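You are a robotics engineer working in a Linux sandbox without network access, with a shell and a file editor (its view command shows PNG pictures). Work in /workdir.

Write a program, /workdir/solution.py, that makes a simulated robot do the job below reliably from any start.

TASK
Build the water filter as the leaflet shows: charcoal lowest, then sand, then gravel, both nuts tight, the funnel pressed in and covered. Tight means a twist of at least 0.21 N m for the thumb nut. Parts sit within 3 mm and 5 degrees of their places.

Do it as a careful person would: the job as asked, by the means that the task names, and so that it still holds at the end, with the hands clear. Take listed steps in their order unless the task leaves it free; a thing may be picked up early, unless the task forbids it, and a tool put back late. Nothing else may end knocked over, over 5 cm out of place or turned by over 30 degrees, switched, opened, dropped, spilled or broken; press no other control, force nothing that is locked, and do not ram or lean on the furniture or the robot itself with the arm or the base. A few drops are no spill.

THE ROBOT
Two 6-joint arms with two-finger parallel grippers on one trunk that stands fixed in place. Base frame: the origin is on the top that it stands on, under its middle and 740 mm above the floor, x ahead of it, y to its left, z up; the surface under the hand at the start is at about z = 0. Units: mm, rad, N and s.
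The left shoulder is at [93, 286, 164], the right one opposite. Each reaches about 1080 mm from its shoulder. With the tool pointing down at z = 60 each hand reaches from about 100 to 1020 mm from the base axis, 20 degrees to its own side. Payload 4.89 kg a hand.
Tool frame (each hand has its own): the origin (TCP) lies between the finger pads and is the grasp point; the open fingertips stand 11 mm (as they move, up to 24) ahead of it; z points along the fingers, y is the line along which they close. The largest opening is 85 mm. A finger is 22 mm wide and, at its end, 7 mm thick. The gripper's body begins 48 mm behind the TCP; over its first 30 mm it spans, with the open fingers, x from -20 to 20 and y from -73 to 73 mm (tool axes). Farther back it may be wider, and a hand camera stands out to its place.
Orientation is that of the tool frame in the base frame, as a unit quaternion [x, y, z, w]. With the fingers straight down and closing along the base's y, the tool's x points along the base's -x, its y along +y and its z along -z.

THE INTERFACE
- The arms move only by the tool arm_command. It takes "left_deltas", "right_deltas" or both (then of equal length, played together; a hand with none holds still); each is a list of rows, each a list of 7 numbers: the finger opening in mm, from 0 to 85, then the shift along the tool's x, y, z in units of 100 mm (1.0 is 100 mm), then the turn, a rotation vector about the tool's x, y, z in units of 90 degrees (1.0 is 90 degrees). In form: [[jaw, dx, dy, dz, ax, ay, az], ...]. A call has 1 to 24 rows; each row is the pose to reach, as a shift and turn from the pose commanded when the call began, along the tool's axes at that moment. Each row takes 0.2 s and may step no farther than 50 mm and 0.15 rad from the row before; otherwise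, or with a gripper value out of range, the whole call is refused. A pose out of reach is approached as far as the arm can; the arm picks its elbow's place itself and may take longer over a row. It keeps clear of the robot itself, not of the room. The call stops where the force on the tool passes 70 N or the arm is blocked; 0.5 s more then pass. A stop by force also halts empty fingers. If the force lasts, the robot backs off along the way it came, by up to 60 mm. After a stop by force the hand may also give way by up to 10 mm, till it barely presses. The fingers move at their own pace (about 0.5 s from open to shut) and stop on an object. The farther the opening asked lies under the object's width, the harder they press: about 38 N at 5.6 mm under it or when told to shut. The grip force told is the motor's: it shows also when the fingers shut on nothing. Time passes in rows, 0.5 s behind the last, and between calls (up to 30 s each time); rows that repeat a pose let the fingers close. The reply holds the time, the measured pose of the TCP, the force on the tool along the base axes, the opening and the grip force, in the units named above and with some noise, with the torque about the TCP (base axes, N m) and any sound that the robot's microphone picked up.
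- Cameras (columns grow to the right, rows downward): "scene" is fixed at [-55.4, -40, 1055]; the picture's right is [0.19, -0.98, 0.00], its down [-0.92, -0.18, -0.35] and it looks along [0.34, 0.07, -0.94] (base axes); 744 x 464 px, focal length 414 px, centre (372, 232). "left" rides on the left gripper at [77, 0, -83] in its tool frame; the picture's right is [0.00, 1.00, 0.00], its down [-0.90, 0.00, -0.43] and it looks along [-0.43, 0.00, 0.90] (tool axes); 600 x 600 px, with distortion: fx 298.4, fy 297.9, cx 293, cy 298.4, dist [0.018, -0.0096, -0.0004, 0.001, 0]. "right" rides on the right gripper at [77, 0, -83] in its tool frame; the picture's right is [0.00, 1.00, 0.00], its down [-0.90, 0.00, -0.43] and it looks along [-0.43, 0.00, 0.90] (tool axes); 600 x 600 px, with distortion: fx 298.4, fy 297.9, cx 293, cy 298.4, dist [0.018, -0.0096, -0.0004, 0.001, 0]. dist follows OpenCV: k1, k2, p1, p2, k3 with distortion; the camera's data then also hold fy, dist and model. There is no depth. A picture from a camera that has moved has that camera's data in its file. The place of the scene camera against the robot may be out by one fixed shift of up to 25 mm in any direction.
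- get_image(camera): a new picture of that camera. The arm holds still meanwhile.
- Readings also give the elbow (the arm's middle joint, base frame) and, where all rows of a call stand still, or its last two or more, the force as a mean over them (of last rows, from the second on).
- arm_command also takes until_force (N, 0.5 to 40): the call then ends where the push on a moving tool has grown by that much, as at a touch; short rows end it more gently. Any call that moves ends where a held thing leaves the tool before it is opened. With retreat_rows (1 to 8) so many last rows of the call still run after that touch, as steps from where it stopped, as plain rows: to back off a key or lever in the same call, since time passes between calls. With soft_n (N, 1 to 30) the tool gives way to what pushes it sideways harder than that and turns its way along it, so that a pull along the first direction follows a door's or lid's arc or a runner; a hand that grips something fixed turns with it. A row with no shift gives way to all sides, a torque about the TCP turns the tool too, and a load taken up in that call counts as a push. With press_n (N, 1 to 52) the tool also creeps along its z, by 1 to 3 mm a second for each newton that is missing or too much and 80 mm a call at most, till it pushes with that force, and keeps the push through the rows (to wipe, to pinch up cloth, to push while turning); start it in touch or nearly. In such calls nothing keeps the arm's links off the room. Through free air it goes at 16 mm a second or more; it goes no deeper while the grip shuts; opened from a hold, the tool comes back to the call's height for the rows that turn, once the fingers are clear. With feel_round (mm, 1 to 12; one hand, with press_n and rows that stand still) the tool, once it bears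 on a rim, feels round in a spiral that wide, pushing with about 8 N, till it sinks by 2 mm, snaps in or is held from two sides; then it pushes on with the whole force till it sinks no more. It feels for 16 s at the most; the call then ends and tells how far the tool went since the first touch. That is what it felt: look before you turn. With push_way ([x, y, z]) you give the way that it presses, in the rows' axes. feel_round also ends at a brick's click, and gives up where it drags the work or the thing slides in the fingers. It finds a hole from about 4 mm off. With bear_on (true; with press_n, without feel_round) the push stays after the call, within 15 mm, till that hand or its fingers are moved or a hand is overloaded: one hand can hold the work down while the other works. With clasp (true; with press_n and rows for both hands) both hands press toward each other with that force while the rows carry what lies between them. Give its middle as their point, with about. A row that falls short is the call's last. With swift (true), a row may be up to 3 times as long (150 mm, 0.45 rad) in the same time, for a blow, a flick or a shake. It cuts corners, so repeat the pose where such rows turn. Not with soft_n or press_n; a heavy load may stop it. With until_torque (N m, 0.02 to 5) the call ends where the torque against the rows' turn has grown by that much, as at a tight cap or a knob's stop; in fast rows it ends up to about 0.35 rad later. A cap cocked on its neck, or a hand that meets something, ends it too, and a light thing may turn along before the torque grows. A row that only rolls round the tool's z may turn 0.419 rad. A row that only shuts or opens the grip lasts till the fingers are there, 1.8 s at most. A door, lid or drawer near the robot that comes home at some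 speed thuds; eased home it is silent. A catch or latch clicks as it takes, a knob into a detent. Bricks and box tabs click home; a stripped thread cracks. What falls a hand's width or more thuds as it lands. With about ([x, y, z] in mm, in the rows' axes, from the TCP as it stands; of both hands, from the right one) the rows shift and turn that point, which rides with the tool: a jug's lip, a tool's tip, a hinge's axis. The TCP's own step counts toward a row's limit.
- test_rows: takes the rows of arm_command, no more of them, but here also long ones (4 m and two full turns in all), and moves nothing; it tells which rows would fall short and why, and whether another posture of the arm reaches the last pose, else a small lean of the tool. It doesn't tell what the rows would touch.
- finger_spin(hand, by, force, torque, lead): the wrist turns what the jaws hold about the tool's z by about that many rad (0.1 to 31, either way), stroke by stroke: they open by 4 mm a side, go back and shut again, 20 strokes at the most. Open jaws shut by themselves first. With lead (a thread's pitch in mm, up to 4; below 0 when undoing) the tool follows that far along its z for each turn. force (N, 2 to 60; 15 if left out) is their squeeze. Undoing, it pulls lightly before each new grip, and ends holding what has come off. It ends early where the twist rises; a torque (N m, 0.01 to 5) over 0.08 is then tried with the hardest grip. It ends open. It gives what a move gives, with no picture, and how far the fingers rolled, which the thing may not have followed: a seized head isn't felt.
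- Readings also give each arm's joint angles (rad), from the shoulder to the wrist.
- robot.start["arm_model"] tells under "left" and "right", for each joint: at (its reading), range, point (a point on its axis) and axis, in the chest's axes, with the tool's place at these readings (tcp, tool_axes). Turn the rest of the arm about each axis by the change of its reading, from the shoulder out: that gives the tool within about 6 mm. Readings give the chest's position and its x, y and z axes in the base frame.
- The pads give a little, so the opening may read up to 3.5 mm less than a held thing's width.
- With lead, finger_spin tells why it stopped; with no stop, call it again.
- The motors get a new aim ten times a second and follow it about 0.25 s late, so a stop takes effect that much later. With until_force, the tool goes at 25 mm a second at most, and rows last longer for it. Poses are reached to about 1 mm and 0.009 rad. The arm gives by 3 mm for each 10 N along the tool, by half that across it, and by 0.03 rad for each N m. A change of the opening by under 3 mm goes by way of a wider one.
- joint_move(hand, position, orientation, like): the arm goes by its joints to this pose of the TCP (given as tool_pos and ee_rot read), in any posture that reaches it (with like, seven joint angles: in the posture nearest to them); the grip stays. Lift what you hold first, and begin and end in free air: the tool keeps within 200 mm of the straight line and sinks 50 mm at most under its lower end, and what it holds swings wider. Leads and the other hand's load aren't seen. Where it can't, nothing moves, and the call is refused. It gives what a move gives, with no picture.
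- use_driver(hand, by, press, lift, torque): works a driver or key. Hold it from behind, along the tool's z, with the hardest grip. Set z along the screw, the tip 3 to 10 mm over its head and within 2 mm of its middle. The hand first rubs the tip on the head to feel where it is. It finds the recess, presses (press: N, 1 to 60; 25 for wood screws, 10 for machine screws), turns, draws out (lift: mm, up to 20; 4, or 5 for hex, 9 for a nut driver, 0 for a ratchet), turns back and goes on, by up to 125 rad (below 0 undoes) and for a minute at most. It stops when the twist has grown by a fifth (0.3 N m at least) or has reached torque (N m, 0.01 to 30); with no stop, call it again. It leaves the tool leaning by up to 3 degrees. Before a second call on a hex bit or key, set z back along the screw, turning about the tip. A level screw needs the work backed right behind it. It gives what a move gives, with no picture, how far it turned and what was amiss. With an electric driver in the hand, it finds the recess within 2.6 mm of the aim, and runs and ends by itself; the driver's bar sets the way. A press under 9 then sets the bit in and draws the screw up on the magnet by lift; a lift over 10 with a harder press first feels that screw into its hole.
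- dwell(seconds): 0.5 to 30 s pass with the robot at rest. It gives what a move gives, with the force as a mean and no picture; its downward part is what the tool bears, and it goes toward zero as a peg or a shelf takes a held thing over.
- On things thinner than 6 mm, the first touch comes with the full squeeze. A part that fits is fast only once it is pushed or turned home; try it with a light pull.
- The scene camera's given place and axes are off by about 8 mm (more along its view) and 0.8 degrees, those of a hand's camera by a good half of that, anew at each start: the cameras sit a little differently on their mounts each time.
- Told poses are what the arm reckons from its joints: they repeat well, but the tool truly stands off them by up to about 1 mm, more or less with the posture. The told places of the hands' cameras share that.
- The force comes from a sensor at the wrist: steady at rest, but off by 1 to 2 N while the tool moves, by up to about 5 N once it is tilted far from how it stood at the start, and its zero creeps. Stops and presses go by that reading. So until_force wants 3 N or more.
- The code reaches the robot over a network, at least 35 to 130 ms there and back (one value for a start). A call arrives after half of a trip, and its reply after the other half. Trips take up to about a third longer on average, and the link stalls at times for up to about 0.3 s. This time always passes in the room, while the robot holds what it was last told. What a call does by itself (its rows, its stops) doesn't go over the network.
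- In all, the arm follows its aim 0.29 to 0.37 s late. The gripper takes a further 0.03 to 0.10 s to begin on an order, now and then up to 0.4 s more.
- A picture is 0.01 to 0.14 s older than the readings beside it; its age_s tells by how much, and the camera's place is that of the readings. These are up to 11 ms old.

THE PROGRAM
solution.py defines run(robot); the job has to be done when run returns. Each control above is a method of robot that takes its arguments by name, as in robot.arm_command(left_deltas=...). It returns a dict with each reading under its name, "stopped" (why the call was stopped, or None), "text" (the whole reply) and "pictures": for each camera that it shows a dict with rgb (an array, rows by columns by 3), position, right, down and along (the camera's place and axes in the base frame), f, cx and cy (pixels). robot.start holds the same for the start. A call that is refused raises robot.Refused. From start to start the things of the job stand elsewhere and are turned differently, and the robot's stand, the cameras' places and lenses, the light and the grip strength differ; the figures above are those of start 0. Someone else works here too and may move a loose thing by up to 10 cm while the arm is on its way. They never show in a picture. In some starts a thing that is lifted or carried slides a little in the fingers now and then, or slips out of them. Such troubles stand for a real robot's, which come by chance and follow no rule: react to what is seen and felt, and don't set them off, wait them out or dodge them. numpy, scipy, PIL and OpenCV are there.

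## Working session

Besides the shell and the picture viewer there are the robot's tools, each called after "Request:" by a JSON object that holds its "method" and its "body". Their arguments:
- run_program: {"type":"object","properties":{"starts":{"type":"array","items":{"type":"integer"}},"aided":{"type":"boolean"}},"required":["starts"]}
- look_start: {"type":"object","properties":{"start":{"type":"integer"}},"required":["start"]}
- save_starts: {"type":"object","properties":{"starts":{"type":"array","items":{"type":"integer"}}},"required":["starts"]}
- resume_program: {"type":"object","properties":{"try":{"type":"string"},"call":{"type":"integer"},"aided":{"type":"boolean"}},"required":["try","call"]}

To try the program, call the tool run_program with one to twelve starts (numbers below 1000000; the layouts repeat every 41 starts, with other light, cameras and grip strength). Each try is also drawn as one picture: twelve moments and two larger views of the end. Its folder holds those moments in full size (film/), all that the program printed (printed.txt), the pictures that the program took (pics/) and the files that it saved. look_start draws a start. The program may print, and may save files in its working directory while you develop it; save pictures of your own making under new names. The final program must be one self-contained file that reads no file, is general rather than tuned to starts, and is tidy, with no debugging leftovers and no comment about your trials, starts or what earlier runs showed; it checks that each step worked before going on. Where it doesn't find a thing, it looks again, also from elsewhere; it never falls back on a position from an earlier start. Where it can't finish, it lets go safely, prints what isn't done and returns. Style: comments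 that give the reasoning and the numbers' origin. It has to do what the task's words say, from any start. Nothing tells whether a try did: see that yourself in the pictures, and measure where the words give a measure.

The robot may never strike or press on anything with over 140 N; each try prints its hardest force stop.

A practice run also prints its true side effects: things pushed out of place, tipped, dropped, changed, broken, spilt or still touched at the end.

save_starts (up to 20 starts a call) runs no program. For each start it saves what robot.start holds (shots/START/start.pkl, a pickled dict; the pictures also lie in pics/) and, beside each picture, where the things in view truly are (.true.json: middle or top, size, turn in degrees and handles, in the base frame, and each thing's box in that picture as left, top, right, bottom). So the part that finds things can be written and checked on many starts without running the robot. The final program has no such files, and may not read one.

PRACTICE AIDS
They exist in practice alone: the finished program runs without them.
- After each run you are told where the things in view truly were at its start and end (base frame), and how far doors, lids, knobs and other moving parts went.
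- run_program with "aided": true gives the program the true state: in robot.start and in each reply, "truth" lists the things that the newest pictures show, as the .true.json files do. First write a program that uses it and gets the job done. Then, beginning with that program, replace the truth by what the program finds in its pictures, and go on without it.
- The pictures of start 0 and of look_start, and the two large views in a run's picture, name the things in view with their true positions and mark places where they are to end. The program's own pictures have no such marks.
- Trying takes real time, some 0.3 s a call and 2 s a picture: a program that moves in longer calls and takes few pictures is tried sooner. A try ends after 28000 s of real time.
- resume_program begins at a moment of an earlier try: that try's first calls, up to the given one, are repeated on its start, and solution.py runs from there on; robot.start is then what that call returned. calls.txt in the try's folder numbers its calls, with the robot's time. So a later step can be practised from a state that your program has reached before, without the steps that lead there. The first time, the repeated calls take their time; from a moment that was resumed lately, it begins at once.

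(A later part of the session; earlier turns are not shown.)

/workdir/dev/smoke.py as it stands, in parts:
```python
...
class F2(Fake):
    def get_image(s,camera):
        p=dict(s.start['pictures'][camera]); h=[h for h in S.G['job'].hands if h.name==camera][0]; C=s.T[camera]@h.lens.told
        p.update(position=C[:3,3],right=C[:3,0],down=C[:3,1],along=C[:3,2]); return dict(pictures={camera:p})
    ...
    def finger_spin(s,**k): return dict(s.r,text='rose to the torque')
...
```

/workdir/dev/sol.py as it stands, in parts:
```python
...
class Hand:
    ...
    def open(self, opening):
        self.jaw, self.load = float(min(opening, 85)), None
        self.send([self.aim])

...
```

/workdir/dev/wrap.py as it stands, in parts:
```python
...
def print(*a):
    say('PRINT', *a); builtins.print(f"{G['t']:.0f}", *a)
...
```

Request:
{"method": "run_program", "body": {"starts": [74,46,47,52,69,41,43,64]}}

```text
start 74: the program ran to its end; ended at 1304 s after 547 calls; force stops 0; side effects: none; picture: runs/024_start74/film.png
truly, at the start (base frame, mm): filter stand middle [282.0, -74.0, 111.0], turned 86.0 degrees; steel cup middle [155.0, 17.0, 26.0], turned -160.0 degrees; spacer sleeve middle [382.0, 272.0, 59.0], turned -79.0 degrees; spacer sleeve middle [391.0, 223.0, 59.0], turned -79.0 degrees; spout plate middle [212.0, 217.0, 18.0], turned 99.0 degrees; top plate middle [418.0, 37.0, 20.0], turned -83.0 degrees; charcoal cartridge middle [113.0, -154.0, 22.0], turned -147.0 degrees; sand cartridge middle [421.0, -242.0, 22.0], turned -101.0 degrees; gravel cartridge middle [380.0, -396.0, 22.0], turned 128.0 degrees; funnel lid middle [312.0, -251.0, 14.0], turned -2.0 degrees; thumb nut middle [228.0, -371.0, 8.0], turned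 -38.0 degrees; funnel middle [556.0, 231.0, 26.0], turned 129.0 degrees; leaflet middle [616.0, -125.0, 133.0], turned -89.0 degrees; red fuse middle [397.0, -490.0, 23.0], turned -90.0 degrees; blue fuse middle [397.0, -526.0, 23.0], turned -90.0 degrees; yellow fuse middle [397.0, -562.0, 23.0], turned -90.0 degrees
truly, at the end (base frame, mm): filter stand middle [281.0, -73.0, 111.0], turned 86.0 degrees; steel cup middle [280.0, -74.0, 38.0], turned -179.0 degrees; spacer sleeve middle [285.0, -17.0, 142.0], turned -54.0 degrees; spout plate middle [280.0, -74.0, 83.0], turned 86.0 degrees; top plate middle [281.0, -74.0, 206.0], turned -94.0 degrees; charcoal cartridge middle [280.0, -74.0, 109.0], turned -151.0 degrees; sand cartridge middle [280.0, -74.0, 145.0], turned -60.0 degrees; funnel lid middle [280.0, -74.0, 264.0], turned 0.0 degrees; thumb nut middle [278.0, -129.0, 212.0], turned 60.0 degrees; thumb nut middle [285.0, -18.0, 212.0], turned 79.0 degrees; funnel middle [281.0, -74.0, 232.0], turned 80.0 degrees
lid: the fingers did not get hold of it
The filter is built.

start 46: the program ran to its end; ended at 1327 s after 566 calls; force stops 0; side effects: none; picture: runs/024_start46/film.png
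truly, at the start (base frame, mm): filter stand middle [288.0, 10.0, 111.0], turned 85.0 degrees; steel cup middle [277.0, -167.0, 26.0], turned 64.0 degrees; spacer sleeve middle [432.0, 317.0, 59.0], turned -93.0 degrees; spacer sleeve middle [430.0, 267.0, 59.0], turned -93.0 degrees; spout plate middle [252.0, 299.0, 20.0], turned -35.0 degrees; top plate middle [449.0, 45.0, 10.0], turned -88.0 degrees; charcoal cartridge middle [454.0, -192.0, 22.0], turned -151.0 degrees; sand cartridge middle [162.0, -14.0, 22.0], turned -152.0 degrees; gravel cartridge middle [117.0, -154.0, 22.0], turned -126.0 degrees; funnel lid middle [335.0, -261.0, 14.0], turned 73.0 degrees; thumb nut middle [437.0, -295.0, 8.0], turned -30.0 degrees; thumb nut middle [402.0, -84.0, 8.0], turned 145.0 degrees; funnel middle [552.0, 312.0, 26.0], turned 129.0 degrees; leaflet middle [611.0, 35.0, 133.0], turned -88.0 degrees; red fuse middle [397.0, -390.0, 23.0], turned -90.0 degrees; parts holder middle [344.0, 251.0, 14.0], turned -93.0 degrees
truly, at the end (base frame, mm): filter stand middle [287.0, 10.0, 111.0], turned 84.0 degrees; steel cup middle [288.0, 10.0, 38.0], turned 73.0 degrees; spacer sleeve middle [282.0, -46.0, 142.0], turned 180.0 degrees; spacer sleeve middle [292.0, 66.0, 142.0], turned 15.0 degrees; spout plate middle [287.0, 11.0, 83.0], turned 84.0 degrees; top plate middle [287.0, 10.0, 206.0], turned -96.0 degrees; charcoal cartridge middle [286.0, 10.0, 109.0], turned -156.0 degrees; sand cartridge middle [286.0, 10.0, 145.0], turned -142.0 degrees; gravel cartridge middle [286.0, 10.0, 181.0], turned -102.0 degrees; funnel lid middle [287.0, 10.0, 264.0], turned 82.0 degrees; thumb nut middle [282.0, -46.0, 212.0], turned -19.0 degrees; thumb nut middle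 [293.0, 66.0, 212.0], turned -23.0 degrees; funnel middle [287.0, 10.0, 232.0], turned 63.0 degrees
funnel: the fingers did not get hold of it
The filter is built.

start 47: the program ran to its end; ended at 1395 s after 597 calls; force stops 0; side effects: none; picture: runs/024_start47/film.png
truly, at the start (base frame, mm): filter stand middle [320.0, 19.0, 111.0], turned 90.0 degrees; steel cup middle [156.0, -6.0, 26.0], turned 161.0 degrees; spacer sleeve middle [325.0, 333.0, 59.0], turned -90.0 degrees; spacer sleeve middle [325.0, 283.0, 59.0], turned -90.0 degrees; spout plate middle [148.0, 141.0, 12.0], turned 45.0 degrees; top plate middle [245.0, 264.0, 27.0], turned -90.0 degrees; charcoal cartridge middle [294.0, -201.0, 22.0], turned -5.0 degrees; sand cartridge middle [162.0, -134.0, 22.0], turned -63.0 degrees; gravel cartridge middle [269.0, -313.0, 22.0], turned -8.0 degrees; funnel lid middle [69.0, -223.0, 14.0], turned -61.0 degrees; thumb nut middle [409.0, -15.0, 8.0], turned 32.0 degrees; thumb nut middle [346.0, -302.0, 8.0], turned -5.0 degrees; funnel middle [421.0, 346.0, 26.0], turned 163.0 degrees; leaflet middle [549.0, -15.0, 133.0], turned -91.0 degrees; red fuse middle [347.0, -390.0, 23.0], turned -90.0 degrees; blue fuse middle [347.0, -426.0, 23.0], turned -90.0 degrees
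truly, at the end (base frame, mm): filter stand middle [320.0, 18.0, 111.0], turned 90.0 degrees; steel cup middle [320.0, 17.0, 38.0], turned 146.0 degrees; spacer sleeve middle [321.0, 74.0, 142.0], turned 158.0 degrees; spacer sleeve middle [321.0, -38.0, 142.0], turned -114.0 degrees; spout plate middle [320.0, 18.0, 83.0], turned -90.0 degrees; top plate middle [321.0, 18.0, 206.0], turned -90.0 degrees; charcoal cartridge middle [320.0, 17.0, 110.0], turned 28.0 degrees; sand cartridge middle [320.0, 17.0, 145.0], turned -60.0 degrees; gravel cartridge middle [321.0, 17.0, 181.0], turned -99.0 degrees; funnel lid middle [321.0, 17.0, 264.0], turned -29.0 degrees; thumb nut middle [321.0, 74.0, 215.0], turned -111.0 degrees; thumb nut middle [320.0, -38.0, 212.0], turned 5.0 degrees; funnel middle [321.0, 18.0, 232.0], turned 118.0 degrees
second nut: it left the fingers
lid: it left the fingers
The filter is built.

start 52: the program ran to its end; ended at 1049 s after 427 calls; force stops 0; side effects: none; picture: runs/024_start52/film.png
truly, at the start (base frame, mm): filter stand middle [345.0, 20.0, 111.0], turned -90.0 degrees; steel cup middle [409.0, -177.0, 26.0], turned -47.0 degrees; spacer sleeve middle [420.0, 289.0, 59.0], turned -109.0 degrees; spacer sleeve middle [404.0, 242.0, 59.0], turned -109.0 degrees; spout plate middle [178.0, 185.0, 12.0], turned 19.0 degrees; top plate middle [330.0, 293.0, 25.0], turned -100.0 degrees; charcoal cartridge middle [248.0, -89.0, 22.0], turned -90.0 degrees; sand cartridge middle [400.0, -278.0, 22.0], turned -168.0 degrees; gravel cartridge middle [149.0, -50.0, 22.0], turned -81.0 degrees; funnel lid middle [597.0, -246.0, 14.0], turned 84.0 degrees; thumb nut middle [321.0, -107.0, 8.0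], turned 174.0 degrees; thumb nut middle [457.0, 46.0, 8.0], turned -138.0 degrees; funnel middle [220.0, 59.0, 26.0], turned 59.0 degrees; leaflet middle [610.0, 42.0, 133.0], turned -92.0 degrees; red fuse middle [397.0, -390.0, 23.0], turned -90.0 degrees; blue fuse middle [397.0, -426.0, 23.0], turned -90.0 degrees
truly, at the end (base frame, mm): filter stand middle [344.0, 20.0, 111.0], turned -90.0 degrees; steel cup middle [343.0, 18.0, 38.0], turned -17.0 degrees; spacer sleeve middle [344.0, -37.0, 142.0], turned -97.0 degrees; spacer sleeve middle [343.0, 75.0, 142.0], turned -96.0 degrees; spout plate middle [343.0, 19.0, 83.0], turned -90.0 degrees; top plate middle [343.0, 19.0, 206.0], turned -90.0 degrees; charcoal cartridge middle [343.0, 18.0, 109.0], turned -90.0 degrees; sand cartridge middle [344.0, 19.0, 145.0], turned -123.0 degrees; gravel cartridge middle [343.0, 19.0, 181.0], turned -96.0 degrees; funnel lid middle [343.0, 19.0, 264.0], turned 129.0 degrees; thumb nut middle [344.0, 76.0, 212.0], turned -111.0 degrees; thumb nut middle [344.0, -36.0, 212.0], turned -120.0 degrees; funnel middle [343.0, 19.0, 232.0], turned 44.0 degrees
The filter is built.

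start 69: the program ran to its end; ended at 1076 s after 418 calls; force stops 0; side effects: none; picture: runs/024_start69/film.png
truly, at the start (base frame, mm): filter stand middle [199.0, -67.0, 111.0], turned 152.0 degrees; steel cup middle [426.0, -204.0, 26.0], turned -6.0 degrees; spacer sleeve middle [445.0, 215.0, 59.0], turned -90.0 degrees; spacer sleeve middle [445.0, 165.0, 59.0], turned -90.0 degrees; spout plate middle [157.0, 107.0, 12.0], turned -117.0 degrees; top plate middle [417.0, 39.0, 20.0], turned 55.0 degrees; charcoal cartridge middle [240.0, -235.0, 22.0], turned -172.0 degrees; sand cartridge middle [191.0, -346.0, 22.0], turned 38.0 degrees; gravel cartridge middle [581.0, -395.0, 22.0], turned 111.0 degrees; funnel lid middle [323.0, -205.0, 14.0], turned -179.0 degrees; thumb nut middle [300.0, -405.0, 8.0], turned -2.0 degrees; thumb nut middle [428.0, -295.0, 8.0], turned -97.0 degrees; funnel middle [329.0, 346.0, 26.0], turned -5.0 degrees; leaflet middle [614.0, -110.0, 133.0], turned -90.0 degrees; parts holder middle [360.0, 145.0, 14.0], turned -90.0 degrees; red fuse middle [397.0, -490.0, 23.0], turned -90.0 degrees
truly, at the end (base frame, mm): filter stand middle [198.0, -67.0, 111.0], turned 152.0 degrees; steel cup middle [198.0, -67.0, 38.0], turned -4.0 degrees; spout plate middle [198.0, -67.0, 83.0], turned -28.0 degrees; top plate middle [198.0, -68.0, 206.0], turned 152.0 degrees; charcoal cartridge middle [197.0, -67.0, 109.0], turned -171.0 degrees; sand cartridge middle [198.0, -67.0, 145.0], turned 160.0 degrees; gravel cartridge middle [198.0, -67.0, 181.0], turned 172.0 degrees; funnel lid middle [198.0, -67.0, 264.0], turned -147.0 degrees; thumb nut middle [149.0, -40.0, 212.0], turned -44.0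 degrees; thumb nut middle [248.0, -93.0, 212.0], turned 80.0 degrees; funnel middle [198.0, -68.0, 232.0], turned -78.0 degrees
The filter is built.

start 41: the program ran to its end; ended at 1319 s after 538 calls; force stops 0; side effects: none; picture: runs/024_start41/film.png
truly, at the start (base frame, mm): filter stand middle [360.0, -70.0, 111.0], turned 9.0 degrees; steel cup middle [106.0, -199.0, 26.0], turned 48.0 degrees; spacer sleeve middle [398.0, 300.0, 59.0], turned -91.0 degrees; spacer sleeve middle [397.0, 250.0, 59.0], turned -91.0 degrees; spout plate middle [369.0, 432.0, 12.0], turned -7.0 degrees; top plate middle [352.0, 50.0, 10.0], turned -174.0 degrees; charcoal cartridge middle [131.0, -50.0, 22.0], turned 39.0 degrees; sand cartridge middle [125.0, 43.0, 22.0], turned -179.0 degrees; gravel cartridge middle [220.0, -142.0, 22.0], turned -23.0 degrees; funnel lid middle [273.0, -237.0, 14.0], turned -163.0 degrees; thumb nut middle [207.0, -56.0, 8.0], turned -70.0 degrees; thumb nut middle [381.0, -254.0, 8.0], turned -178.0 degrees; funnel middle [272.0, 372.0, 22.0], turned 64.0 degrees; leaflet middle [564.0, -10.0, 133.0], turned -90.0 degrees; red fuse middle [347.0, -390.0, 23.0], turned -90.0 degrees; parts holder middle [312.0, 232.0, 14.0], turned -91.0 degrees
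truly, at the end (base frame, mm): filter stand middle [360.0, -70.0, 111.0], turned 10.0 degrees; steel cup middle [361.0, -70.0, 38.0], turned 88.0 degrees; spacer sleeve middle [305.0, -79.0, 142.0], turned -133.0 degrees; spacer sleeve middle [415.0, -60.0, 142.0], turned -82.0 degrees; spout plate middle [360.0, -70.0, 83.0], turned -170.0 degrees; top plate middle [360.0, -69.0, 206.0], turned -170.0 degrees; charcoal cartridge middle [360.0, -71.0, 109.0], turned 64.0 degrees; sand cartridge middle [360.0, -70.0, 145.0], turned -170.0 degrees; gravel cartridge middle [360.0, -70.0, 181.0], turned 1.0 degrees; funnel lid middle [361.0, -69.0, 264.0], turned -153.0 degrees; thumb nut middle [415.0, -61.0, 212.0], turned -74.0 degrees; thumb nut middle [304.0, -80.0, 212.0], turned -162.0 degrees; funnel middle [360.0, -69.0, 232.0], turned -92.0 degrees
The filter is built.

start 43: the program ran to its end; ended at 1223 s after 508 calls; force stops 0; side effects: none; picture: runs/024_start43/film.png
truly, at the start (base frame, mm): filter stand middle [325.0, 17.0, 111.0], turned 90.0 degrees; steel cup middle [180.0, -6.0, 26.0], turned -77.0 degrees; spacer sleeve middle [465.0, 313.0, 59.0], turned -90.0 degrees; spacer sleeve middle [465.0, 263.0, 59.0], turned -90.0 degrees; spout plate middle [355.0, 397.0, 12.0], turned -44.0 degrees; top plate middle [182.0, 262.0, 10.0], turned -70.0 degrees; charcoal cartridge middle [437.0, 68.0, 22.0], turned -54.0 degrees; sand cartridge middle [445.0, -68.0, 22.0], turned -162.0 degrees; gravel cartridge middle [329.0, -177.0, 22.0], turned -176.0 degrees; funnel lid middle [408.0, -257.0, 14.0], turned -176.0 degrees; thumb nut middle [416.0, -179.0, 8.0], turned -168.0 degrees; thumb nut middle [275.0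, -270.0, 8.0], turned 50.0 degrees; funnel middle [376.0, 234.0, 31.0], turned -2.0 degrees; parts holder middle [381.0, 243.0, 14.0], turned -90.0 degrees; leaflet middle [614.0, -10.0, 133.0], turned -90.0 degrees
truly, at the end (base frame, mm): filter stand middle [324.0, 17.0, 111.0], turned 90.0 degrees; steel cup middle [324.0, 17.0, 38.0], turned -92.0 degrees; spacer sleeve middle [324.0, -39.0, 142.0], turned -174.0 degrees; spacer sleeve middle [325.0, 73.0, 142.0], turned -165.0 degrees; spout plate middle [324.0, 17.0, 83.0], turned -90.0 degrees; top plate middle [324.0, 17.0, 206.0], turned -90.0 degrees; charcoal cartridge middle [324.0, 17.0, 109.0], turned 46.0 degrees; sand cartridge middle [324.0, 17.0, 145.0], turned -147.0 degrees; gravel cartridge middle [324.0, 16.0, 181.0], turned -147.0 degrees; funnel lid middle [324.0, 17.0, 264.0], turned -162.0 degrees; thumb nut middle [324.0, -39.0, 212.0], turned -157.0 degrees; thumb nut middle [325.0, 73.0, 212.0], turned 65.0 degrees; funnel middle [324.0, 17.0, 232.0], turned -2.0 degrees
charcoal: the fingers did not get hold of it
The filter is built.

start 64: the program ran to its end; ended at 1890 s after 913 calls; force stops 0; side effects: wf holder tipped; picture: runs/024_start64/film.png
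truly, at the start (base frame, mm): filter stand middle [212.0, -109.0, 111.0], turned -90.0 degrees; steel cup middle [370.0, -116.0, 26.0], turned 170.0 degrees; spacer sleeve middle [295.0, 291.0, 59.0], turned -67.0 degrees; spacer sleeve middle [314.0, 245.0, 59.0], turned -67.0 degrees; spout plate middle [174.0, 255.0, 17.0], turned 115.0 degrees; top plate middle [112.0, -59.0, 10.0], turned -95.0 degrees; charcoal cartridge middle [490.0, -382.0, 22.0], turned 21.0 degrees; sand cartridge middle [347.0, 13.0, 22.0], turned -93.0 degrees; gravel cartridge middle [196.0, -242.0, 22.0], turned 116.0 degrees; thumb nut middle [310.0, -363.0, 8.0], turned -140.0 degrees; funnel middle [322.0, 133.0, 31.0], turned -45.0 degrees; leaflet middle [514.0, -110.0, 133.0], turned -90.0 degrees; red fuse middle [297.0, -490.0, 23.0], turned -90.0 degrees; blue fuse middle [297.0, -526.0, 23.0], turned -90.0 degrees; battery cell middle [217.0, -490.0, 38.0], turned -90.0 degrees; yellow fuse middle [297.0, -562.0, 23.0], turned -90.0 degrees
truly, at the end (base frame, mm): filter stand middle [212.0, -109.0, 111.0], turned -90.0 degrees; steel cup middle [211.0, -109.0, 38.0], turned -172.0 degrees; spacer sleeve middle [297.0, -12.0, 26.0], turned -40.0 degrees; spacer sleeve middle [477.0, 121.0, 52.0], turned 163.0 degrees; spout plate middle [213.0, -109.0, 83.0], turned 90.0 degrees; top plate middle [112.0, -59.0, 10.0], turned -95.0 degrees; charcoal cartridge middle [120.0, -108.0, 34.0], turned 87.0 degrees; sand cartridge middle [15.0, -96.0, 26.0], turned -84.0 degrees; gravel cartridge middle [-104.0, -75.0, 26.0], turned -90.0 degrees; funnel lid middle [18.0, -267.0, 14.0], turned 68.0 degrees; thumb nut middle [310.0, -363.0, 8.0], turned -140.0 degrees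; thumb nut middle [155.0, -355.0, 8.0], turned -11.0 degrees; funnel middle [332.0, 157.0, 22.0], turned 172.0 degrees
first sleeve: it left the fingers
first sleeve: it does not lie in the fingers as it should
first sleeve: it is not where it was
first sleeve: it is not where it was
first sleeve: it is not where it was
first sleeve: it is not where it was
first sleeve: it is not where it was
first sleeve: it is not where it was
first sleeve: it is not where it was
first sleeve: it is not where it was
first sleeve: it is not where it was
first sleeve: it is not where it was
Not done: first sleeve, second sleeve, top plate, first nut, second nut, funnel, lid
```

View /workdir/runs/024_start64/film.png

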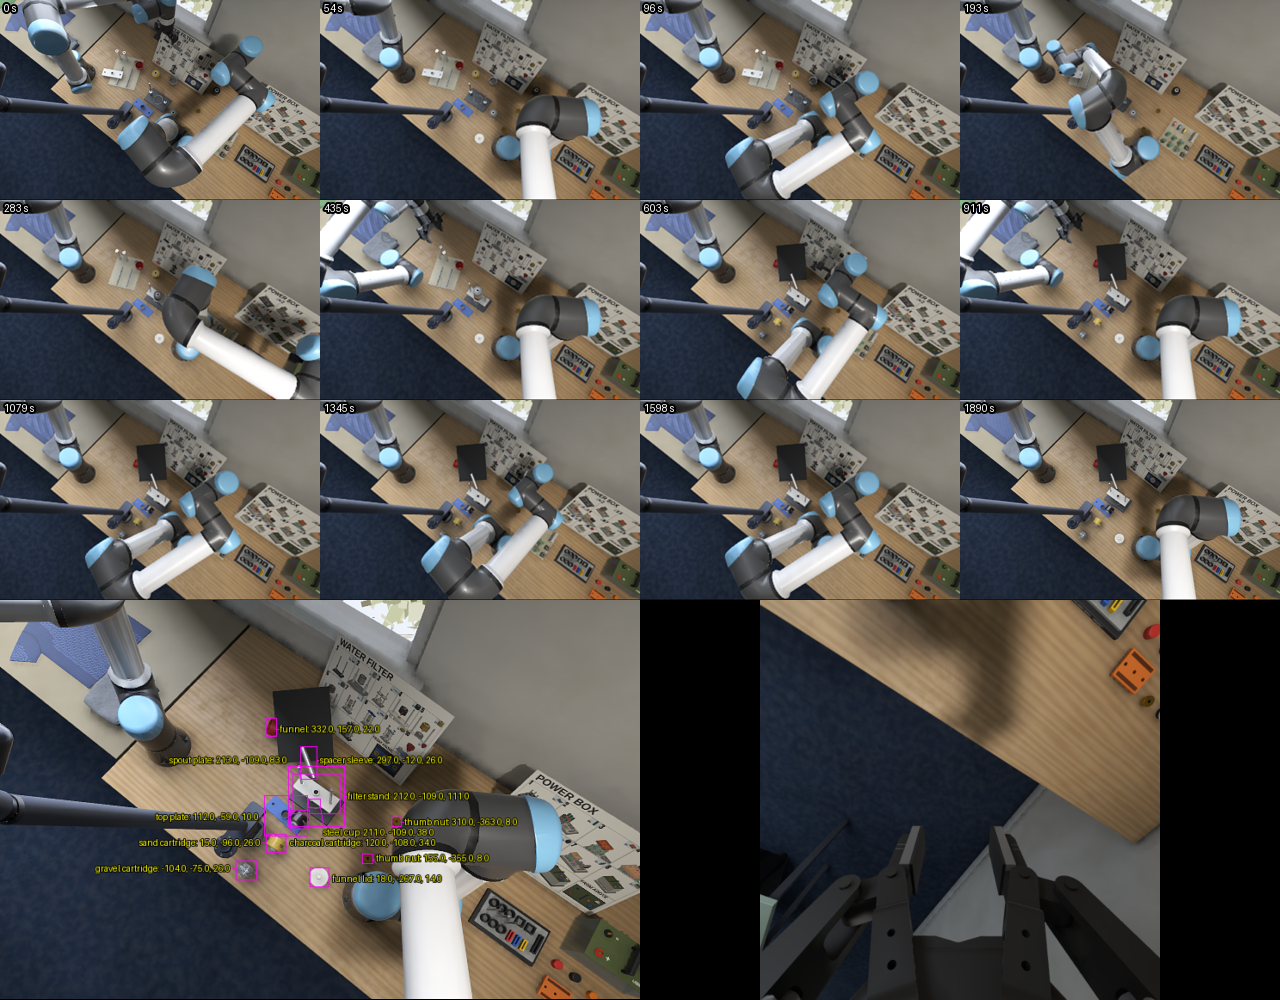

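```bash
cd /workdir; ls runs/024_start64 runs/024_start64/film; ls runs/024_start64/pics/*.png | xargs -n1 basename | tr '\n' ' ' | cut -c1-900; echo; sed -n '195,300p' runs/024_start64/calls.txt | cut -c1-150
```

```text
runs/024_start64:
calls.txt
film
film.png
pics
printed.txt
solution.py

runs/024_start64/film:
00_0s.png
01_54s.png
02_96s.png
03_193s.png
04_283s.png
05_435s.png
06_603s.png
07_911s.png
08_1079s.png
09_1345s.png
10_1598s.png
11_1890s.png
000_left.png 000_right.png 000_scene.png 013_left.png 018_left.png 023_left.png 027_left.png 032_left.png 037_left.png 049_right.png 054_right.png 059_right.png 063_right.png 068_right.png 073_right.png 081_right.png 092_right.png 098_right.png 106_right.png 112_right.png 123_right.png 128_right.png 138_right.png 145_right.png 156_right.png 162_right.png 169_right.png 180_left.png 190_left.png 194_left.png 202_left.png 207_left.png 217_left.png 221_left.png 229_left.png 235_left.png 252_left.png 256_left.png 260_left.png 264_left.png 269_left.png 273_left.png 284_right.png 288_right.png 292_right.png 296_right.png 301_right.png 305_right.png 313_right.png 324_right.png 340_right.png 344_right.png 348_right.png 352_right.png 357_right.png 361_right.png 370_left.png 375_left.png 379_left.png 383_left.png 387_left.png 391_left.png 398_left.png 405_left.png 409_left.png 414_left.png 418_left

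195 371.9 s dwell
196 372.0 s get_image
197 373.7 s test_rows
198 374.9 s arm_command
199 380.7 s arm_command
200 383.7 s arm_command
201 384.9 s dwell
202 385.0 s get_image
203 386.2 s arm_command
204 389.8 s arm_command
205 391.7 s arm_command
206 392.9 s arm_command
207 395.1 s arm_command
208 395.5 s test_rows
209 397.7 s arm_command
210 398.9 s arm_command
211 399.1 s test_rows
212 400.3 s arm_command
213 406.5 s arm_command
214 412.1 s arm_command
215 413.7 s arm_command
216 414.9 s dwell
217 415.0 s get_image
218 415.2 s test_rows
219 419.0 s arm_command
220 420.2 s dwell
221 420.4 s get_image
222 420.6 s test_rows
223 423.8 s arm_command
224 425.0 s dwell
225 425.1 s get_image
226 425.3 s test_rows
227 428.1 s arm_command
228 429.3 s dwell
229 429.4 s get_image
230 429.7 s test_rows
231 434.9 s arm_command
232 436.1 s dwell
233 436.2 s get_image
234 436.4 s test_rows
235 439.2 s arm_command
236 440.4 s dwell
237 440.5 s get_image
238 440.8 s test_rows
239 446.4 s arm_command
240 448.2 s arm_command
241 448.4 s test_rows
242 449.6 s arm_command
243 455.2 s arm_command
244 460.4 s arm_command
245 462.6 s arm_command
246 463.8 s dwell
247 463.9 s get_image
248 464.2 s test_rows
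249 467.9 s arm_command
250 469.2 s dwell
251 469.4 s get_image
252 469.6 s test_rows
253 472.9 s arm_command
254 474.1 s dwell
255 474.2 s get_image
256 474.4 s test_rows
257 477.2 s arm_command
258 478.4 s dwell
259 478.6 s get_image
260 478.8 s test_rows
261 484.0 s arm_command
262 485.2 s dwell
263 485.4 s get_image
264 485.7 s test_rows
265 488.5 s arm_command
266 489.7 s dwell
267 489.9 s get_image
268 507.9 s test_rows
269 509.1 s arm_command
270 514.5 s arm_command
271 519.1 s arm_command
272 522.7 s arm_command
273 523.9 s dwell
274 524.0 s get_image
275 525.2 s arm_command
276 528.8 s arm_command
277 530.8 s arm_command
278 532.0 s arm_command
279 534.1 s arm_command
280 534.9 s test_rows
281 540.7 s arm_command
282 542.2 s arm_command
283 543.5 s dwell
284 543.6 s get_image
285 545.4 s test_rows
286 545.8 s test_rows
287 551.5 s arm_command
288 557.0 s arm_command
289 559.2 s arm_command
290 560.8 s arm_command
291 562.0 s arm_command
292 563.6 s arm_command
293 564.0 s test_rows
294 565.7 s arm_command
295 571.7 s arm_command
296 577.3 s arm_command
297 580.1 s arm_command
298 581.3 s dwell
299 581.5 s get_image
300 581.6 s test_rows
```

```bash
cd /workdir; python3 -c "
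from PIL import Image,ImageDraw
ns=['235_left','252_left','260_left','269_left','301_right','313_right','324_right','370_left']
W=Image.new('RGB',(2000,1000))
for i,n in enumerate(ns):
    m=Image.open(f'runs/024_start64/pics/{n}.png').resize((500,500)); ImageDraw.Draw(m).text((5,5),n,fill='yellow'); W.paste(m,(i%4*500,i//4*500))
W.save('view/a.png')"; head -c 600 runs/024_start64/printed.txt; cat runs/024_start64/pics/313_right.json | head -c 600
```

```text
first sleeve: it left the fingers
first sleeve: it does not lie in the fingers as it should
first sleeve: it is not where it was
first sleeve: it is not where it was
first sleeve: it is not where it was
first sleeve: it is not where it was
first sleeve: it is not where it was
first sleeve: it is not where it was
first sleeve: it is not where it was
first sleeve: it is not where it was
first sleeve: it is not where it was
first sleeve: it is not where it was
Not done: first sleeve, second sleeve, top plate, first nut, second nut, funnel, lid
{"position": [382.9, 337.5, 290.7], "right": [0.7087, -0.7055, 0.0007], "down": [-0.6364, -0.6387, 0.4327], "along": [-0.3047, -0.3071, -0.9015], "f": 298.4, "cx": 293.0, "cy": 298.4, "fy": 297.9, "dist": [0.018, -0.0096, -0.0004, 0.001, 0], "model": "radial", "age_s": 0.098}
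```

View /workdir/view/a.png

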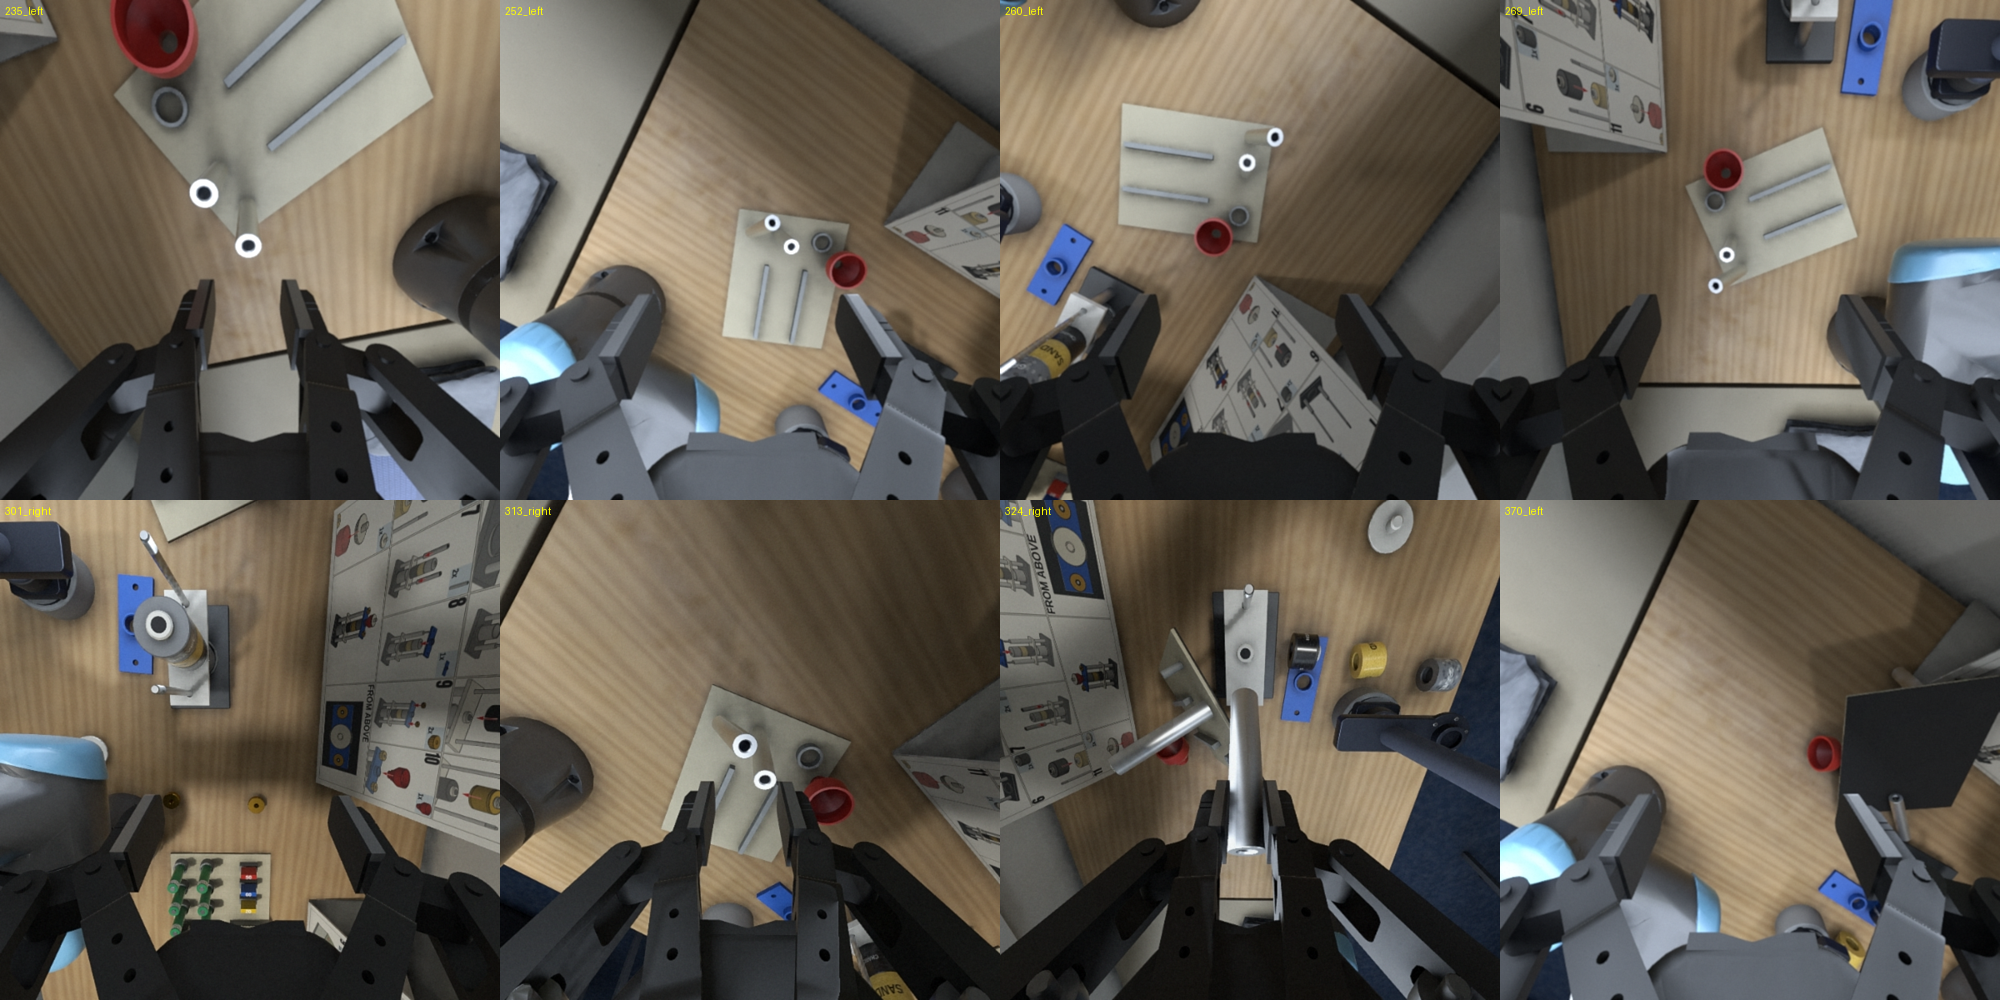

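```bash
cd /workdir; cat > solution.py <<'EOF'
def run(robot):
    r=robot.start
    for h in ('left','right'):
        print(h,r[h+'_tool_pos'],r[h+'_ee_rot'],r[h+'_width'],r[h+'_wrist_force'],r[h+'_torque'])
    print(r['text'][-300:])
    for cam in ('scene','right'):
        r=robot.get_image(camera=cam)
        for t in r['truth']:
            if t['name'] in('spacer sleeve','parts holder','funnel'): print(cam,{k:t[k] for k in t if k in('name','centre','tilt','yaw','size','foot_top_z')})
EOF
sed -n '1,80p' dev/wrap.py | cut -c1-220
```

```text
# ===== dev wrapper =====
import pickle, sys, time, traceback, builtins
np.set_printoptions(precision=1, suppress=True, linewidth=200)
LOG = []; TXT = []; G = {'t': 0, 'truth': [], 'job': None, 'tag': '', 'part': None}
TN = {'cup':'steel cup','spout plate':'spout plate','charcoal':'charcoal cartridge','sand':'sand cartridge','gravel':'gravel cartridge','first sleeve':'spacer sleeve','second sleeve':'spacer sleeve','top plate':'top plat
def say(*a):
    TXT.append(f"{G['t']:6.1f} " + ' '.join(map(str, a)))
def flush():
    open('log.txt', 'w').write('\n'.join(TXT) + '\n'); pickle.dump(LOG, open('log.pkl', 'wb'))
def print(*a):
    say('PRINT', *a); builtins.print(f"{G['t']:.0f}", *a)
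def vs(name, thing):
    T = [t for t in G['truth'] if t['name'] == TN[name]]
    s = f"{name} {thing.score:.2f} at {thing.middle} tilt {thing.tilt/DEG:.1f}"
    if T:
        t = min(T, key=lambda t: norm(thing.middle - t['centre']))
        s += f" | err {thing.middle - t['centre']} true tilt {t['tilt']}"
        if thing.shape.period: s += f" dyaw {wrap(heading(thing.pose) - t['yaw']*DEG, math.pi)/DEG:.1f}"
    return s
class Spy:
    def __init__(s, r): s.r = r; s.start = r.start; s.Refused = r.Refused
    def __getattr__(s, n):
        f = getattr(s.r, n)
        def call(**k):
            r = f(**k); G['t'] = r.get('time_s', G['t'])
            if n == 'get_image':
                p = r['pictures'][k['camera']]; G['truth'] = r.get('truth', []); j = G['job']; h = j.hand
                LOG.append(dict(t=G['t'], tag=G['tag'], hand=k['camera'], cam={a: b for a, b in p.items() if a != 'rgb'}, truth=G['truth'], width=float(h.read('width')),
                    told=h.lens.told, mount=h.lens.mount, load=h.load and h.load.pose, stand=j.table.stand and j.table.stand.pose,
                    loose={q.name: t.pose for q, t in j.table.loose.items()}, seated=[q.name for q in j.table.seated],
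                    taken={q.name: t for q, t in j.table.taken_from.items()}, lifted={q.name: t for q, t in j.table.lifted_from.items()}))
            elif n == 'test_rows':
                if 'fall short' in r['text']: say('    test_rows', r['text'][:200])
            else:
                ex = [l[:170] for l in r['text'].split('\n') if l and not l.startswith(('left', 'right', 'chest', 'time', 'stops so', 'head pan'))]
                if ex or k.get('press_n'):
                    h = k.get('hand') or ('left' if 'left_deltas' in k else 'right' if 'right_deltas' in k else G['job'].hand.name)
                    more = f"roll {r[h + '_joint angles'][-1]} T {r[h + '_torque']}" if n == 'finger_spin' else ''
                    say('   ', n, {a: b for a, b in k.items() if 'deltas' not in a and a not in ('push_way', 'hand', 'by', 'lead')}, r[h + '_tool_pos'], 'F', r[h + '_wrist_force'], 'w', r[h + '_width'], more, [e.replace(
            return r
        return call
def hook(cls, name, before=None, after=None):
    f = getattr(cls, name)
    def g(self, *a, **k):
        if before: before(self, *a)
        t = time.process_time(); r = f(self, *a, **k)
        if after: after(self, r, time.process_time() - t, *a)
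        return r
    setattr(cls, name, g)
def tag(n):
    def b(self, *a):
        if a and hasattr(a[0], 'name'): G['part'] = a[0]
        G['tag'] = n + ':' + G['part'].name; say(G['tag'], 'pic', len(LOG)); flush()
    return b
for n in ('survey', 'grasp', 'insert', 'inspect', 'tighten', 'press_in', 'set_down'): hook(Job, n, tag(n))
def stock(self, r, dt, views):
    G['truth'] = [t for e in LOG[-len(views):] for t in e['truth']]
    say('stock cpu', round(dt), vs('stand', self.stand))
    for p, t in self.loose.items():
        if len(LOG) < 25 or p is G['part']: say('     ', vs(p.name, t))
    for p in PARTS:
        if p not in self.loose and p not in self.seated: say('      MISSING', p.name, {(tuple(t['centre']), t['tilt']) for t in G['truth'] if t['name'] == TN[p.name]})
hook(Table, 'take_stock', None, stock)
_distinct = distinct
def distinct(t, o=()):
    G['last'] = _distinct(t, o); return G['last']
hook(Table, 'search_for', None, lambda s, r, dt, p, n, v: say('      cands', p.name, [(round(float(t.score), 2), t.middle.round().tolist(), round(t.tilt / DEG)) for t in G['last'][:4]]) if len(LOG) > 12 else None)
hook(Table, 'calibrate', None, lambda s, r, dt, v: say('calibrate cpu', round(dt), [(inverse(h.lens.told) @ h.lens.mount)[:3, 3] for h in G['job'].hands]))
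hook(Table, 'sight_stand', None, lambda s, r, dt, *a: say('    ', vs('stand', r)))
hook(Job, 'plan_grip', None, lambda s, r, dt, p, t: say('   grip' if not s.hand.load else '   next', *((r.hand.name, 'w', r.width, 'spin', round(heading(r.pose @ turn(0, math.pi, 0)) / DEG), 'lean', round(angle_between(r
     'tool lean', round(angle_between((t.pose @ r.pose)[:3, 2], -UP) / DEG), 'risk', round(s.room(r.hand, r.opening).risk(t.pose @ r.pose), 1), 'prospect', round(r.prospect, 1), 'bite', round(r.bite, 1)) if r else ('none
hook(Clearance, 'way_to', None, lambda s, r, dt, *a: say('   route', r and round(max(p[2, 3] for p in r)), 'to', a[0][:3, 3], 'cpu', round(dt, 1)) if not r or dt > 3 or s.hand.load else None)
hook(Job, 'lower', None, lambda s, r, dt, p, rest, sp: say('     lower', r, 'height', round((inverse(rest) @ s.hand.aim @ s.hand.load.pose)[2, 3], 1)))
hook(Hand, 'shut', None, lambda s, r, dt, w: say('     shut', s.held_width, s.read('grasp_force'), s.read('tool_pos'), 'F', s.read('wrist_force')))
_locate, _fit = locate, fit
def locate(shape, guesses, views, slack, others=(), hue=None, frame=None):
    G['in'] = True; r = _locate(shape, guesses, views, slack, others, hue, frame); G['in'] = False
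    if len(views) == 1 and SOLE not in shape.solids and G['tag'].startswith(('grasp', 'insert')):
```

Request:
{"method": "resume_program", "body": {"try": "024_start64", "call": 274, "aided": true}}

```text
start 64: the program ran to its end; ended at 524 s after 2 calls; force stops 0; side effects: none; picture: runs/025_start64/film.png
truly, at the start (base frame, mm): filter stand middle [212.0, -109.0, 111.0], turned -90.0 degrees; steel cup middle [370.0, -116.0, 26.0], turned 170.0 degrees; spacer sleeve middle [295.0, 291.0, 59.0], turned -67.0 degrees; spacer sleeve middle [314.0, 245.0, 59.0], turned -67.0 degrees; spout plate middle [174.0, 255.0, 17.0], turned 115.0 degrees; top plate middle [112.0, -59.0, 10.0], turned -95.0 degrees; charcoal cartridge middle [490.0, -382.0, 22.0], turned 21.0 degrees; sand cartridge middle [347.0, 13.0, 22.0], turned -93.0 degrees; gravel cartridge middle [196.0, -242.0, 22.0], turned 116.0 degrees; thumb nut middle [310.0, -363.0, 8.0], turned -140.0 degrees; funnel middle [322.0, 133.0, 31.0], turned -45.0 degrees; leaflet middle [514.0, -110.0, 133.0], turned -90.0 degrees; red fuse middle [297.0, -490.0, 23.0], turned -90.0 degrees; blue fuse middle [297.0, -526.0, 23.0], turned -90.0 degrees; battery cell middle [217.0, -490.0, 38.0], turned -90.0 degrees; yellow fuse middle [297.0, -562.0, 23.0], turned -90.0 degrees
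truly, at the end (base frame, mm): filter stand middle [212.0, -109.0, 111.0], turned -90.0 degrees; steel cup middle [212.0, -110.0, 38.0], turned -174.0 degrees; spacer sleeve middle [311.0, 288.0, 72.0], turned -64.0 degrees; spacer sleeve middle [314.0, 245.0, 59.0], turned -67.0 degrees; spout plate middle [212.0, -109.0, 83.0], turned 90.0 degrees; top plate middle [112.0, -59.0, 10.0], turned -95.0 degrees; charcoal cartridge middle [212.0, -110.0, 110.0], turned 103.0 degrees; sand cartridge middle [213.0, -109.0, 146.0], turned -109.0 degrees; thumb nut middle [310.0, -363.0, 8.0], turned -140.0 degrees; thumb nut middle [155.0, -355.0, 8.0], turned -11.0 degrees; funnel middle [322.0, 133.0, 31.0], turned -45.0 degrees; parts holder middle [243.0, 194.0, 14.0], turned -67.0 degrees; leaflet middle [514.0, -110.0, 133.0], turned -90.0 degrees
left [-182.9, 717.5, 475.1] [0.965, -0.263, 0.0, 0.002] 85.1 [0.7, 0.2, 0.9] [0.0, 0.11, 0.02]
right [328.3, 283.4, 207.7] [0.924, 0.383, -0.001, 0.0] 34.3 [-0.1, -0.1, 0.6] [0.01, -0.02, 0.01]
taken
scene {'name': 'spacer sleeve', 'centre': [311.0, 288.0, 72.0], 'size': [20.0, 20.0, 108.0], 'yaw': -64.0, 'tilt': 19, 'foot_top_z': [16.0, 128.0]}
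scene {'name': 'spacer sleeve', 'centre': [314.0, 245.0, 59.0], 'size': [20.0, 20.0, 108.0], 'yaw': -67.0, 'tilt': 0, 'foot_top_z': [5.0, 114.0]}
scene {'name': 'funnel', 'centre': [322.0, 133.0, 31.0], 'size': [58.0, 58.0, 52.0], 'yaw': -45.0, 'tilt': 0, 'foot_top_z': [5.0, 57.0]}
scene {'name': 'parts holder', 'centre': [243.0, 194.0, 14.0], 'size': [190.0, 240.0, 27.0], 'yaw': -67.0, 'tilt': 0, 'foot_top_z': [0.0, 27.0]}
right {'name': 'spacer sleeve', 'centre': [311.0, 288.0, 72.0], 'size': [20.0, 20.0, 108.0], 'yaw': -64.0, 'tilt': 19, 'foot_top_z': [16.0, 128.0]}
right {'name': 'spacer sleeve', 'centre': [314.0, 245.0, 59.0], 'size': [20.0, 20.0, 108.0], 'yaw': -67.0, 'tilt': 0, 'foot_top_z': [5.0, 114.0]}
right {'name': 'funnel', 'centre': [322.0, 133.0, 31.0], 'size': [58.0, 58.0, 52.0], 'yaw': -45.0, 'tilt': 0, 'foot_top_z': [5.0, 57.0]}
right {'name': 'parts holder', 'centre': [243.0, 194.0, 14.0], 'size': [190.0, 240.0, 27.0], 'yaw': -67.0, 'tilt': 0, 'foot_top_z': [0.0, 27.0]}
```

```bash
cd /workdir; awk '$4!="test_rows"&&$4!="dwell"{printf "%s:%s:%s ",$1,$2,substr($4,1,3)}' runs/024_start47/calls.txt | tr ' ' '\n' | awk -F: '$2>640&&$2<1180' | tr '\n' ' '; echo; ls runs/024_start47/pics/*.png | xargs -n1 basename | tail -62 | tr '\n' ' '; grep -h "finger_spin" runs/023_start3[01]/log.txt | cut -c1-330
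```

```text
319:641.2:arm 320:645.9:arm 321:647.7:arm 323:649.1:get 324:650.3:arm 325:653.9:arm 326:656.1:arm 327:657.3:arm 328:659.5:arm 330:663.3:arm 332:664.8:get 333:666.8:arm 334:667.9:arm 336:669.3:get 337:671.3:arm 338:673.5:arm 339:675.7:arm 340:741.2:fin 341:778.8:fin 342:779.8:arm 343:781.4:arm 345:782.8:get 347:790.1:arm 349:791.5:get 350:792.7:arm 351:796.3:arm 352:798.3:arm 353:799.5:arm 354:801.7:arm 355:802.9:arm 357:805.4:arm 358:811.4:arm 359:812.4:arm 361:813.8:get 363:817.8:arm 365:819.2:get 367:822.6:arm 369:823.9:get 371:826.9:arm 373:828.3:get 375:833.7:arm 377:835.0:get 379:838.0:arm 381:839.4:get 383:845.4:arm 384:847.2:arm 386:848.6:arm 387:854.2:arm 388:859.4:arm 389:861.6:arm 391:863.1:get 393:867.1:arm 395:868.5:get 397:871.9:arm 399:873.2:get 401:876.2:arm 403:877.6:get 405:883.0:arm 407:884.4:get 409:887.4:arm 411:888.7:get 413:899.0:arm 414:904.0:arm 416:905.4:get 417:906.6:arm 418:910.2:arm 419:912.2:arm 420:913.3:arm 421:915.7:arm 423:920.2:arm 425:921.6:get 426:923.6:arm 427:924.8:arm 429:926.1:get 430:928.2:arm 431:929.5:arm 432:931.9:arm 433:932.8:arm 435:938.7:arm 436:939.7:arm 438:942.2:arm 439:944.6:arm 440:945.6:arm 442:952.5:arm 443:953.5:arm 445:1018.7:fin 446:1019.7:arm 447:1083.1:fin 448:1084.1:arm 449:1118.0:fin 450:1119.0:arm 451:1120.5:arm 453:1121.9:get 455:1130.3:arm 456:1134.5:arm 458:1136.3:arm 459:1141.5:arm 460:1144.0:arm 462:1145.4:get 463:1146.7:arm 464:1150.2:arm 465:1152.2:arm 466:1153.8:arm 467:1156.2:arm 469:1160.8:arm 471:1162.1:get 472:1163.8:arm 473:1165.4:arm 475:1166.7:get 476:1168.4:arm 477:1170.6:arm 478:1172.4:arm 479:1174.8:arm 480:1175.8:arm 482:1179.0:arm 
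186_right.png 191_right.png 198_right.png 210_left.png 220_left.png 224_left.png 231_left.png 238_left.png 249_left.png 253_left.png 263_left.png 268_left.png 278_left.png 282_left.png 297_left.png 308_right.png 319_right.png 323_right.png 334_right.png 346_left.png 366_left.png 375_left.png 380_left.png 391_left.png 395_left.png 407_left.png 411_left.png 416_left.png 420_left.png 424_left.png 428_left.png 438_right.png 443_right.png 447_right.png 451_right.png 455_right.png 459_right.png 464_right.png 474_right.png 478_right.png 504_right.png 514_left.png 523_left.png 527_left.png 541_left.png 546_left.png 561_left.png 565_left.png 569_left.png 573_left.png 577_left.png 581_left.png 592_right.png 596_right.png 600_right.png 604_right.png 608_right.png 612_right.png 623_left.png 633_left.png 637_left.png 649_left.png  599.5     finger_spin {'force': 15, 'torque': 0.3} [256.0, 67.4, 236.8] F [-0.3, 0.1, 0.2] w 45.1 roll 2.585 T [-0.02, -0.06, -0.01] ['fingers rolled: 18.326', 'strokes: 7']
 662.6     finger_spin {'force': 15, 'torque': 0.3} [255.9, 67.8, 232.7] F [-0.4, 0.2, 0.1] w 45.1 roll 2.585 T [-0.04, -0.06, 0.0] ['fingers rolled: 15.708', 'strokes: 6']
 724.0     finger_spin {'force': 15, 'torque': 0.3} [256.2, 67.8, 231.6] F [-0.8, -0.1, -0.1] w 45.5 roll 0.621 T [-0.01, -0.12, 0.01] ['fingers rolled: 5.952', 'strokes: 7']
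 737.0     finger_spin {'force': 15, 'torque': 0.3} [256.2, 68.1, 233.8] F [-0.8, 0.4, -0.1] w 44.4 roll 0.698 T [-0.09, -0.13, 0.01] ['fingers rolled: 0.017', 'strokes: 2', 'stopped: the twist at the wrist rose to the torque asked for']
 833.8     finger_spin {'force': 15, 'torque': 0.3} [276.6, -42.5, 237.4] F [-0.8, 0.4, -0.1] w 44.4 roll 2.557 T [-0.08, -0.12, 0.0] ['fingers rolled: 18.5', 'strokes: 7']
 894.9     finger_spin {'force': 15, 'torque': 0.3} [276.6, -42.9, 234.3] F [0.0, -0.1, -0.2] w 44.4 roll 2.569 T [-0.01, -0.04, 0.0] ['fingers rolled: 15.708', 'strokes: 6']
 957.6     finger_spin {'force': 15, 'torque': 0.3} [275.7, -43.2, 233.3] F [-0.6, 0.0, -0.1] w 44.0 roll -1.653 T [-0.03, -0.1, 0.01] ['fingers rolled: 9.18', 'strokes: 7']
 971.6     finger_spin {'force': 15, 'torque': 0.3} [275.8, -42.9, 234.0] F [-0.4, 0.1, 0.5] w 44.4 roll -1.229 T [-0.02, -0.06, 0.01] ['fingers rolled: 0.14', 'strokes: 2', 'stopped: the twist at the wrist rose to the torque asked for']
 617.8     finger_spin {'force': 15, 'torque': 0.3} [330.9, 12.9, 236.4] F [-0.3, 1.1, 0.6] w 45.4 roll 2.665 T [-0.16, -0.02, -0.02] ['fingers rolled: 18.5', 'strokes: 7']
 678.0     finger_spin {'force': 15, 'torque': 0.3} [331.4, 13.2, 233.0] F [0.4, 1.4, 0.4] w 44.5 roll 2.648 T [-0.2, 0.07, -0.02] ['fingers rolled: 15.708', 'strokes: 6']
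 726.8     finger_spin {'force': 15, 'torque': 0.3} [331.4, 12.9, 233.5] F [-0.1, 1.1, 0.2] w 44.5 roll 0.904 T [-0.17, -0.01, -0.03] ['fingers rolled: 7.557', 'strokes: 5', 'stopped: the twist at the wrist rose to the torque asked for']
 827.7     finger_spin {'force': 15, 'torque': 0.3} [219.3, 3.5, 237.0] F [-0.1, 1.1, 0.3] w 45.1 roll 2.653 T [-0.16, -0.01, -0.02] ['fingers rolled: 18.326', 'strokes: 7']
 890.0     finger_spin {'force': 15, 'torque': 0.3} [219.6, 3.9, 233.8] F [-0.1, 1.4, -0.3] w 45.1 roll 2.646 T [-0.18, 0.0, -0.03] ['fingers rolled: 15.708', 'strokes: 6']
 953.6     finger_spin {'force': 15, 'torque': 0.3} [219.0, 3.1, 232.5] F [-0.1, 1.5, -0.2] w 45.4 roll -1.351 T [-0.2, 0.0, -0.01] ['fingers rolled: 9.617', 'strokes: 7']
 989.7     finger_spin {'force': 15, 'torque': 0.3} [219.2, 3.3, 233.4] F [-0.4, 1.4, -0.2] w 44.5 roll 0.166 T [-0.18, -0.04, -0.03] ['fingers rolled: 4.538', 'strokes: 5', 'stopped: the twist at the wrist rose to the torque asked for']
```

```bash
cd /workdir; cat > solution.py <<'EOF'
def run(robot):
    r=robot.start
    def show(r):
        for h in ('left',):
            print(h,r[h+'_tool_pos'],r[h+'_ee_rot'],r[h+'_width'],r[h+'_wrist_force'],r[h+'_torque'])
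        print([l for l in r['text'].split('\n') if l and not l.startswith(('left','right','chest','time'))])
    def truth():
        r=robot.get_image(camera='left')
        for t in r['truth']:
            if t['name'] in('thumb nut','top plate','spacer sleeve'): print({k:t[k] for k in t if k in('name','centre','tilt','yaw','foot_top_z')})
    show(r); truth()
    for k in range(2):
        r=robot.finger_spin(hand='left',by=31,force=15,torque=0.3,lead=1.25); show(r); truth()
EOF
```

```text
(no output)
```

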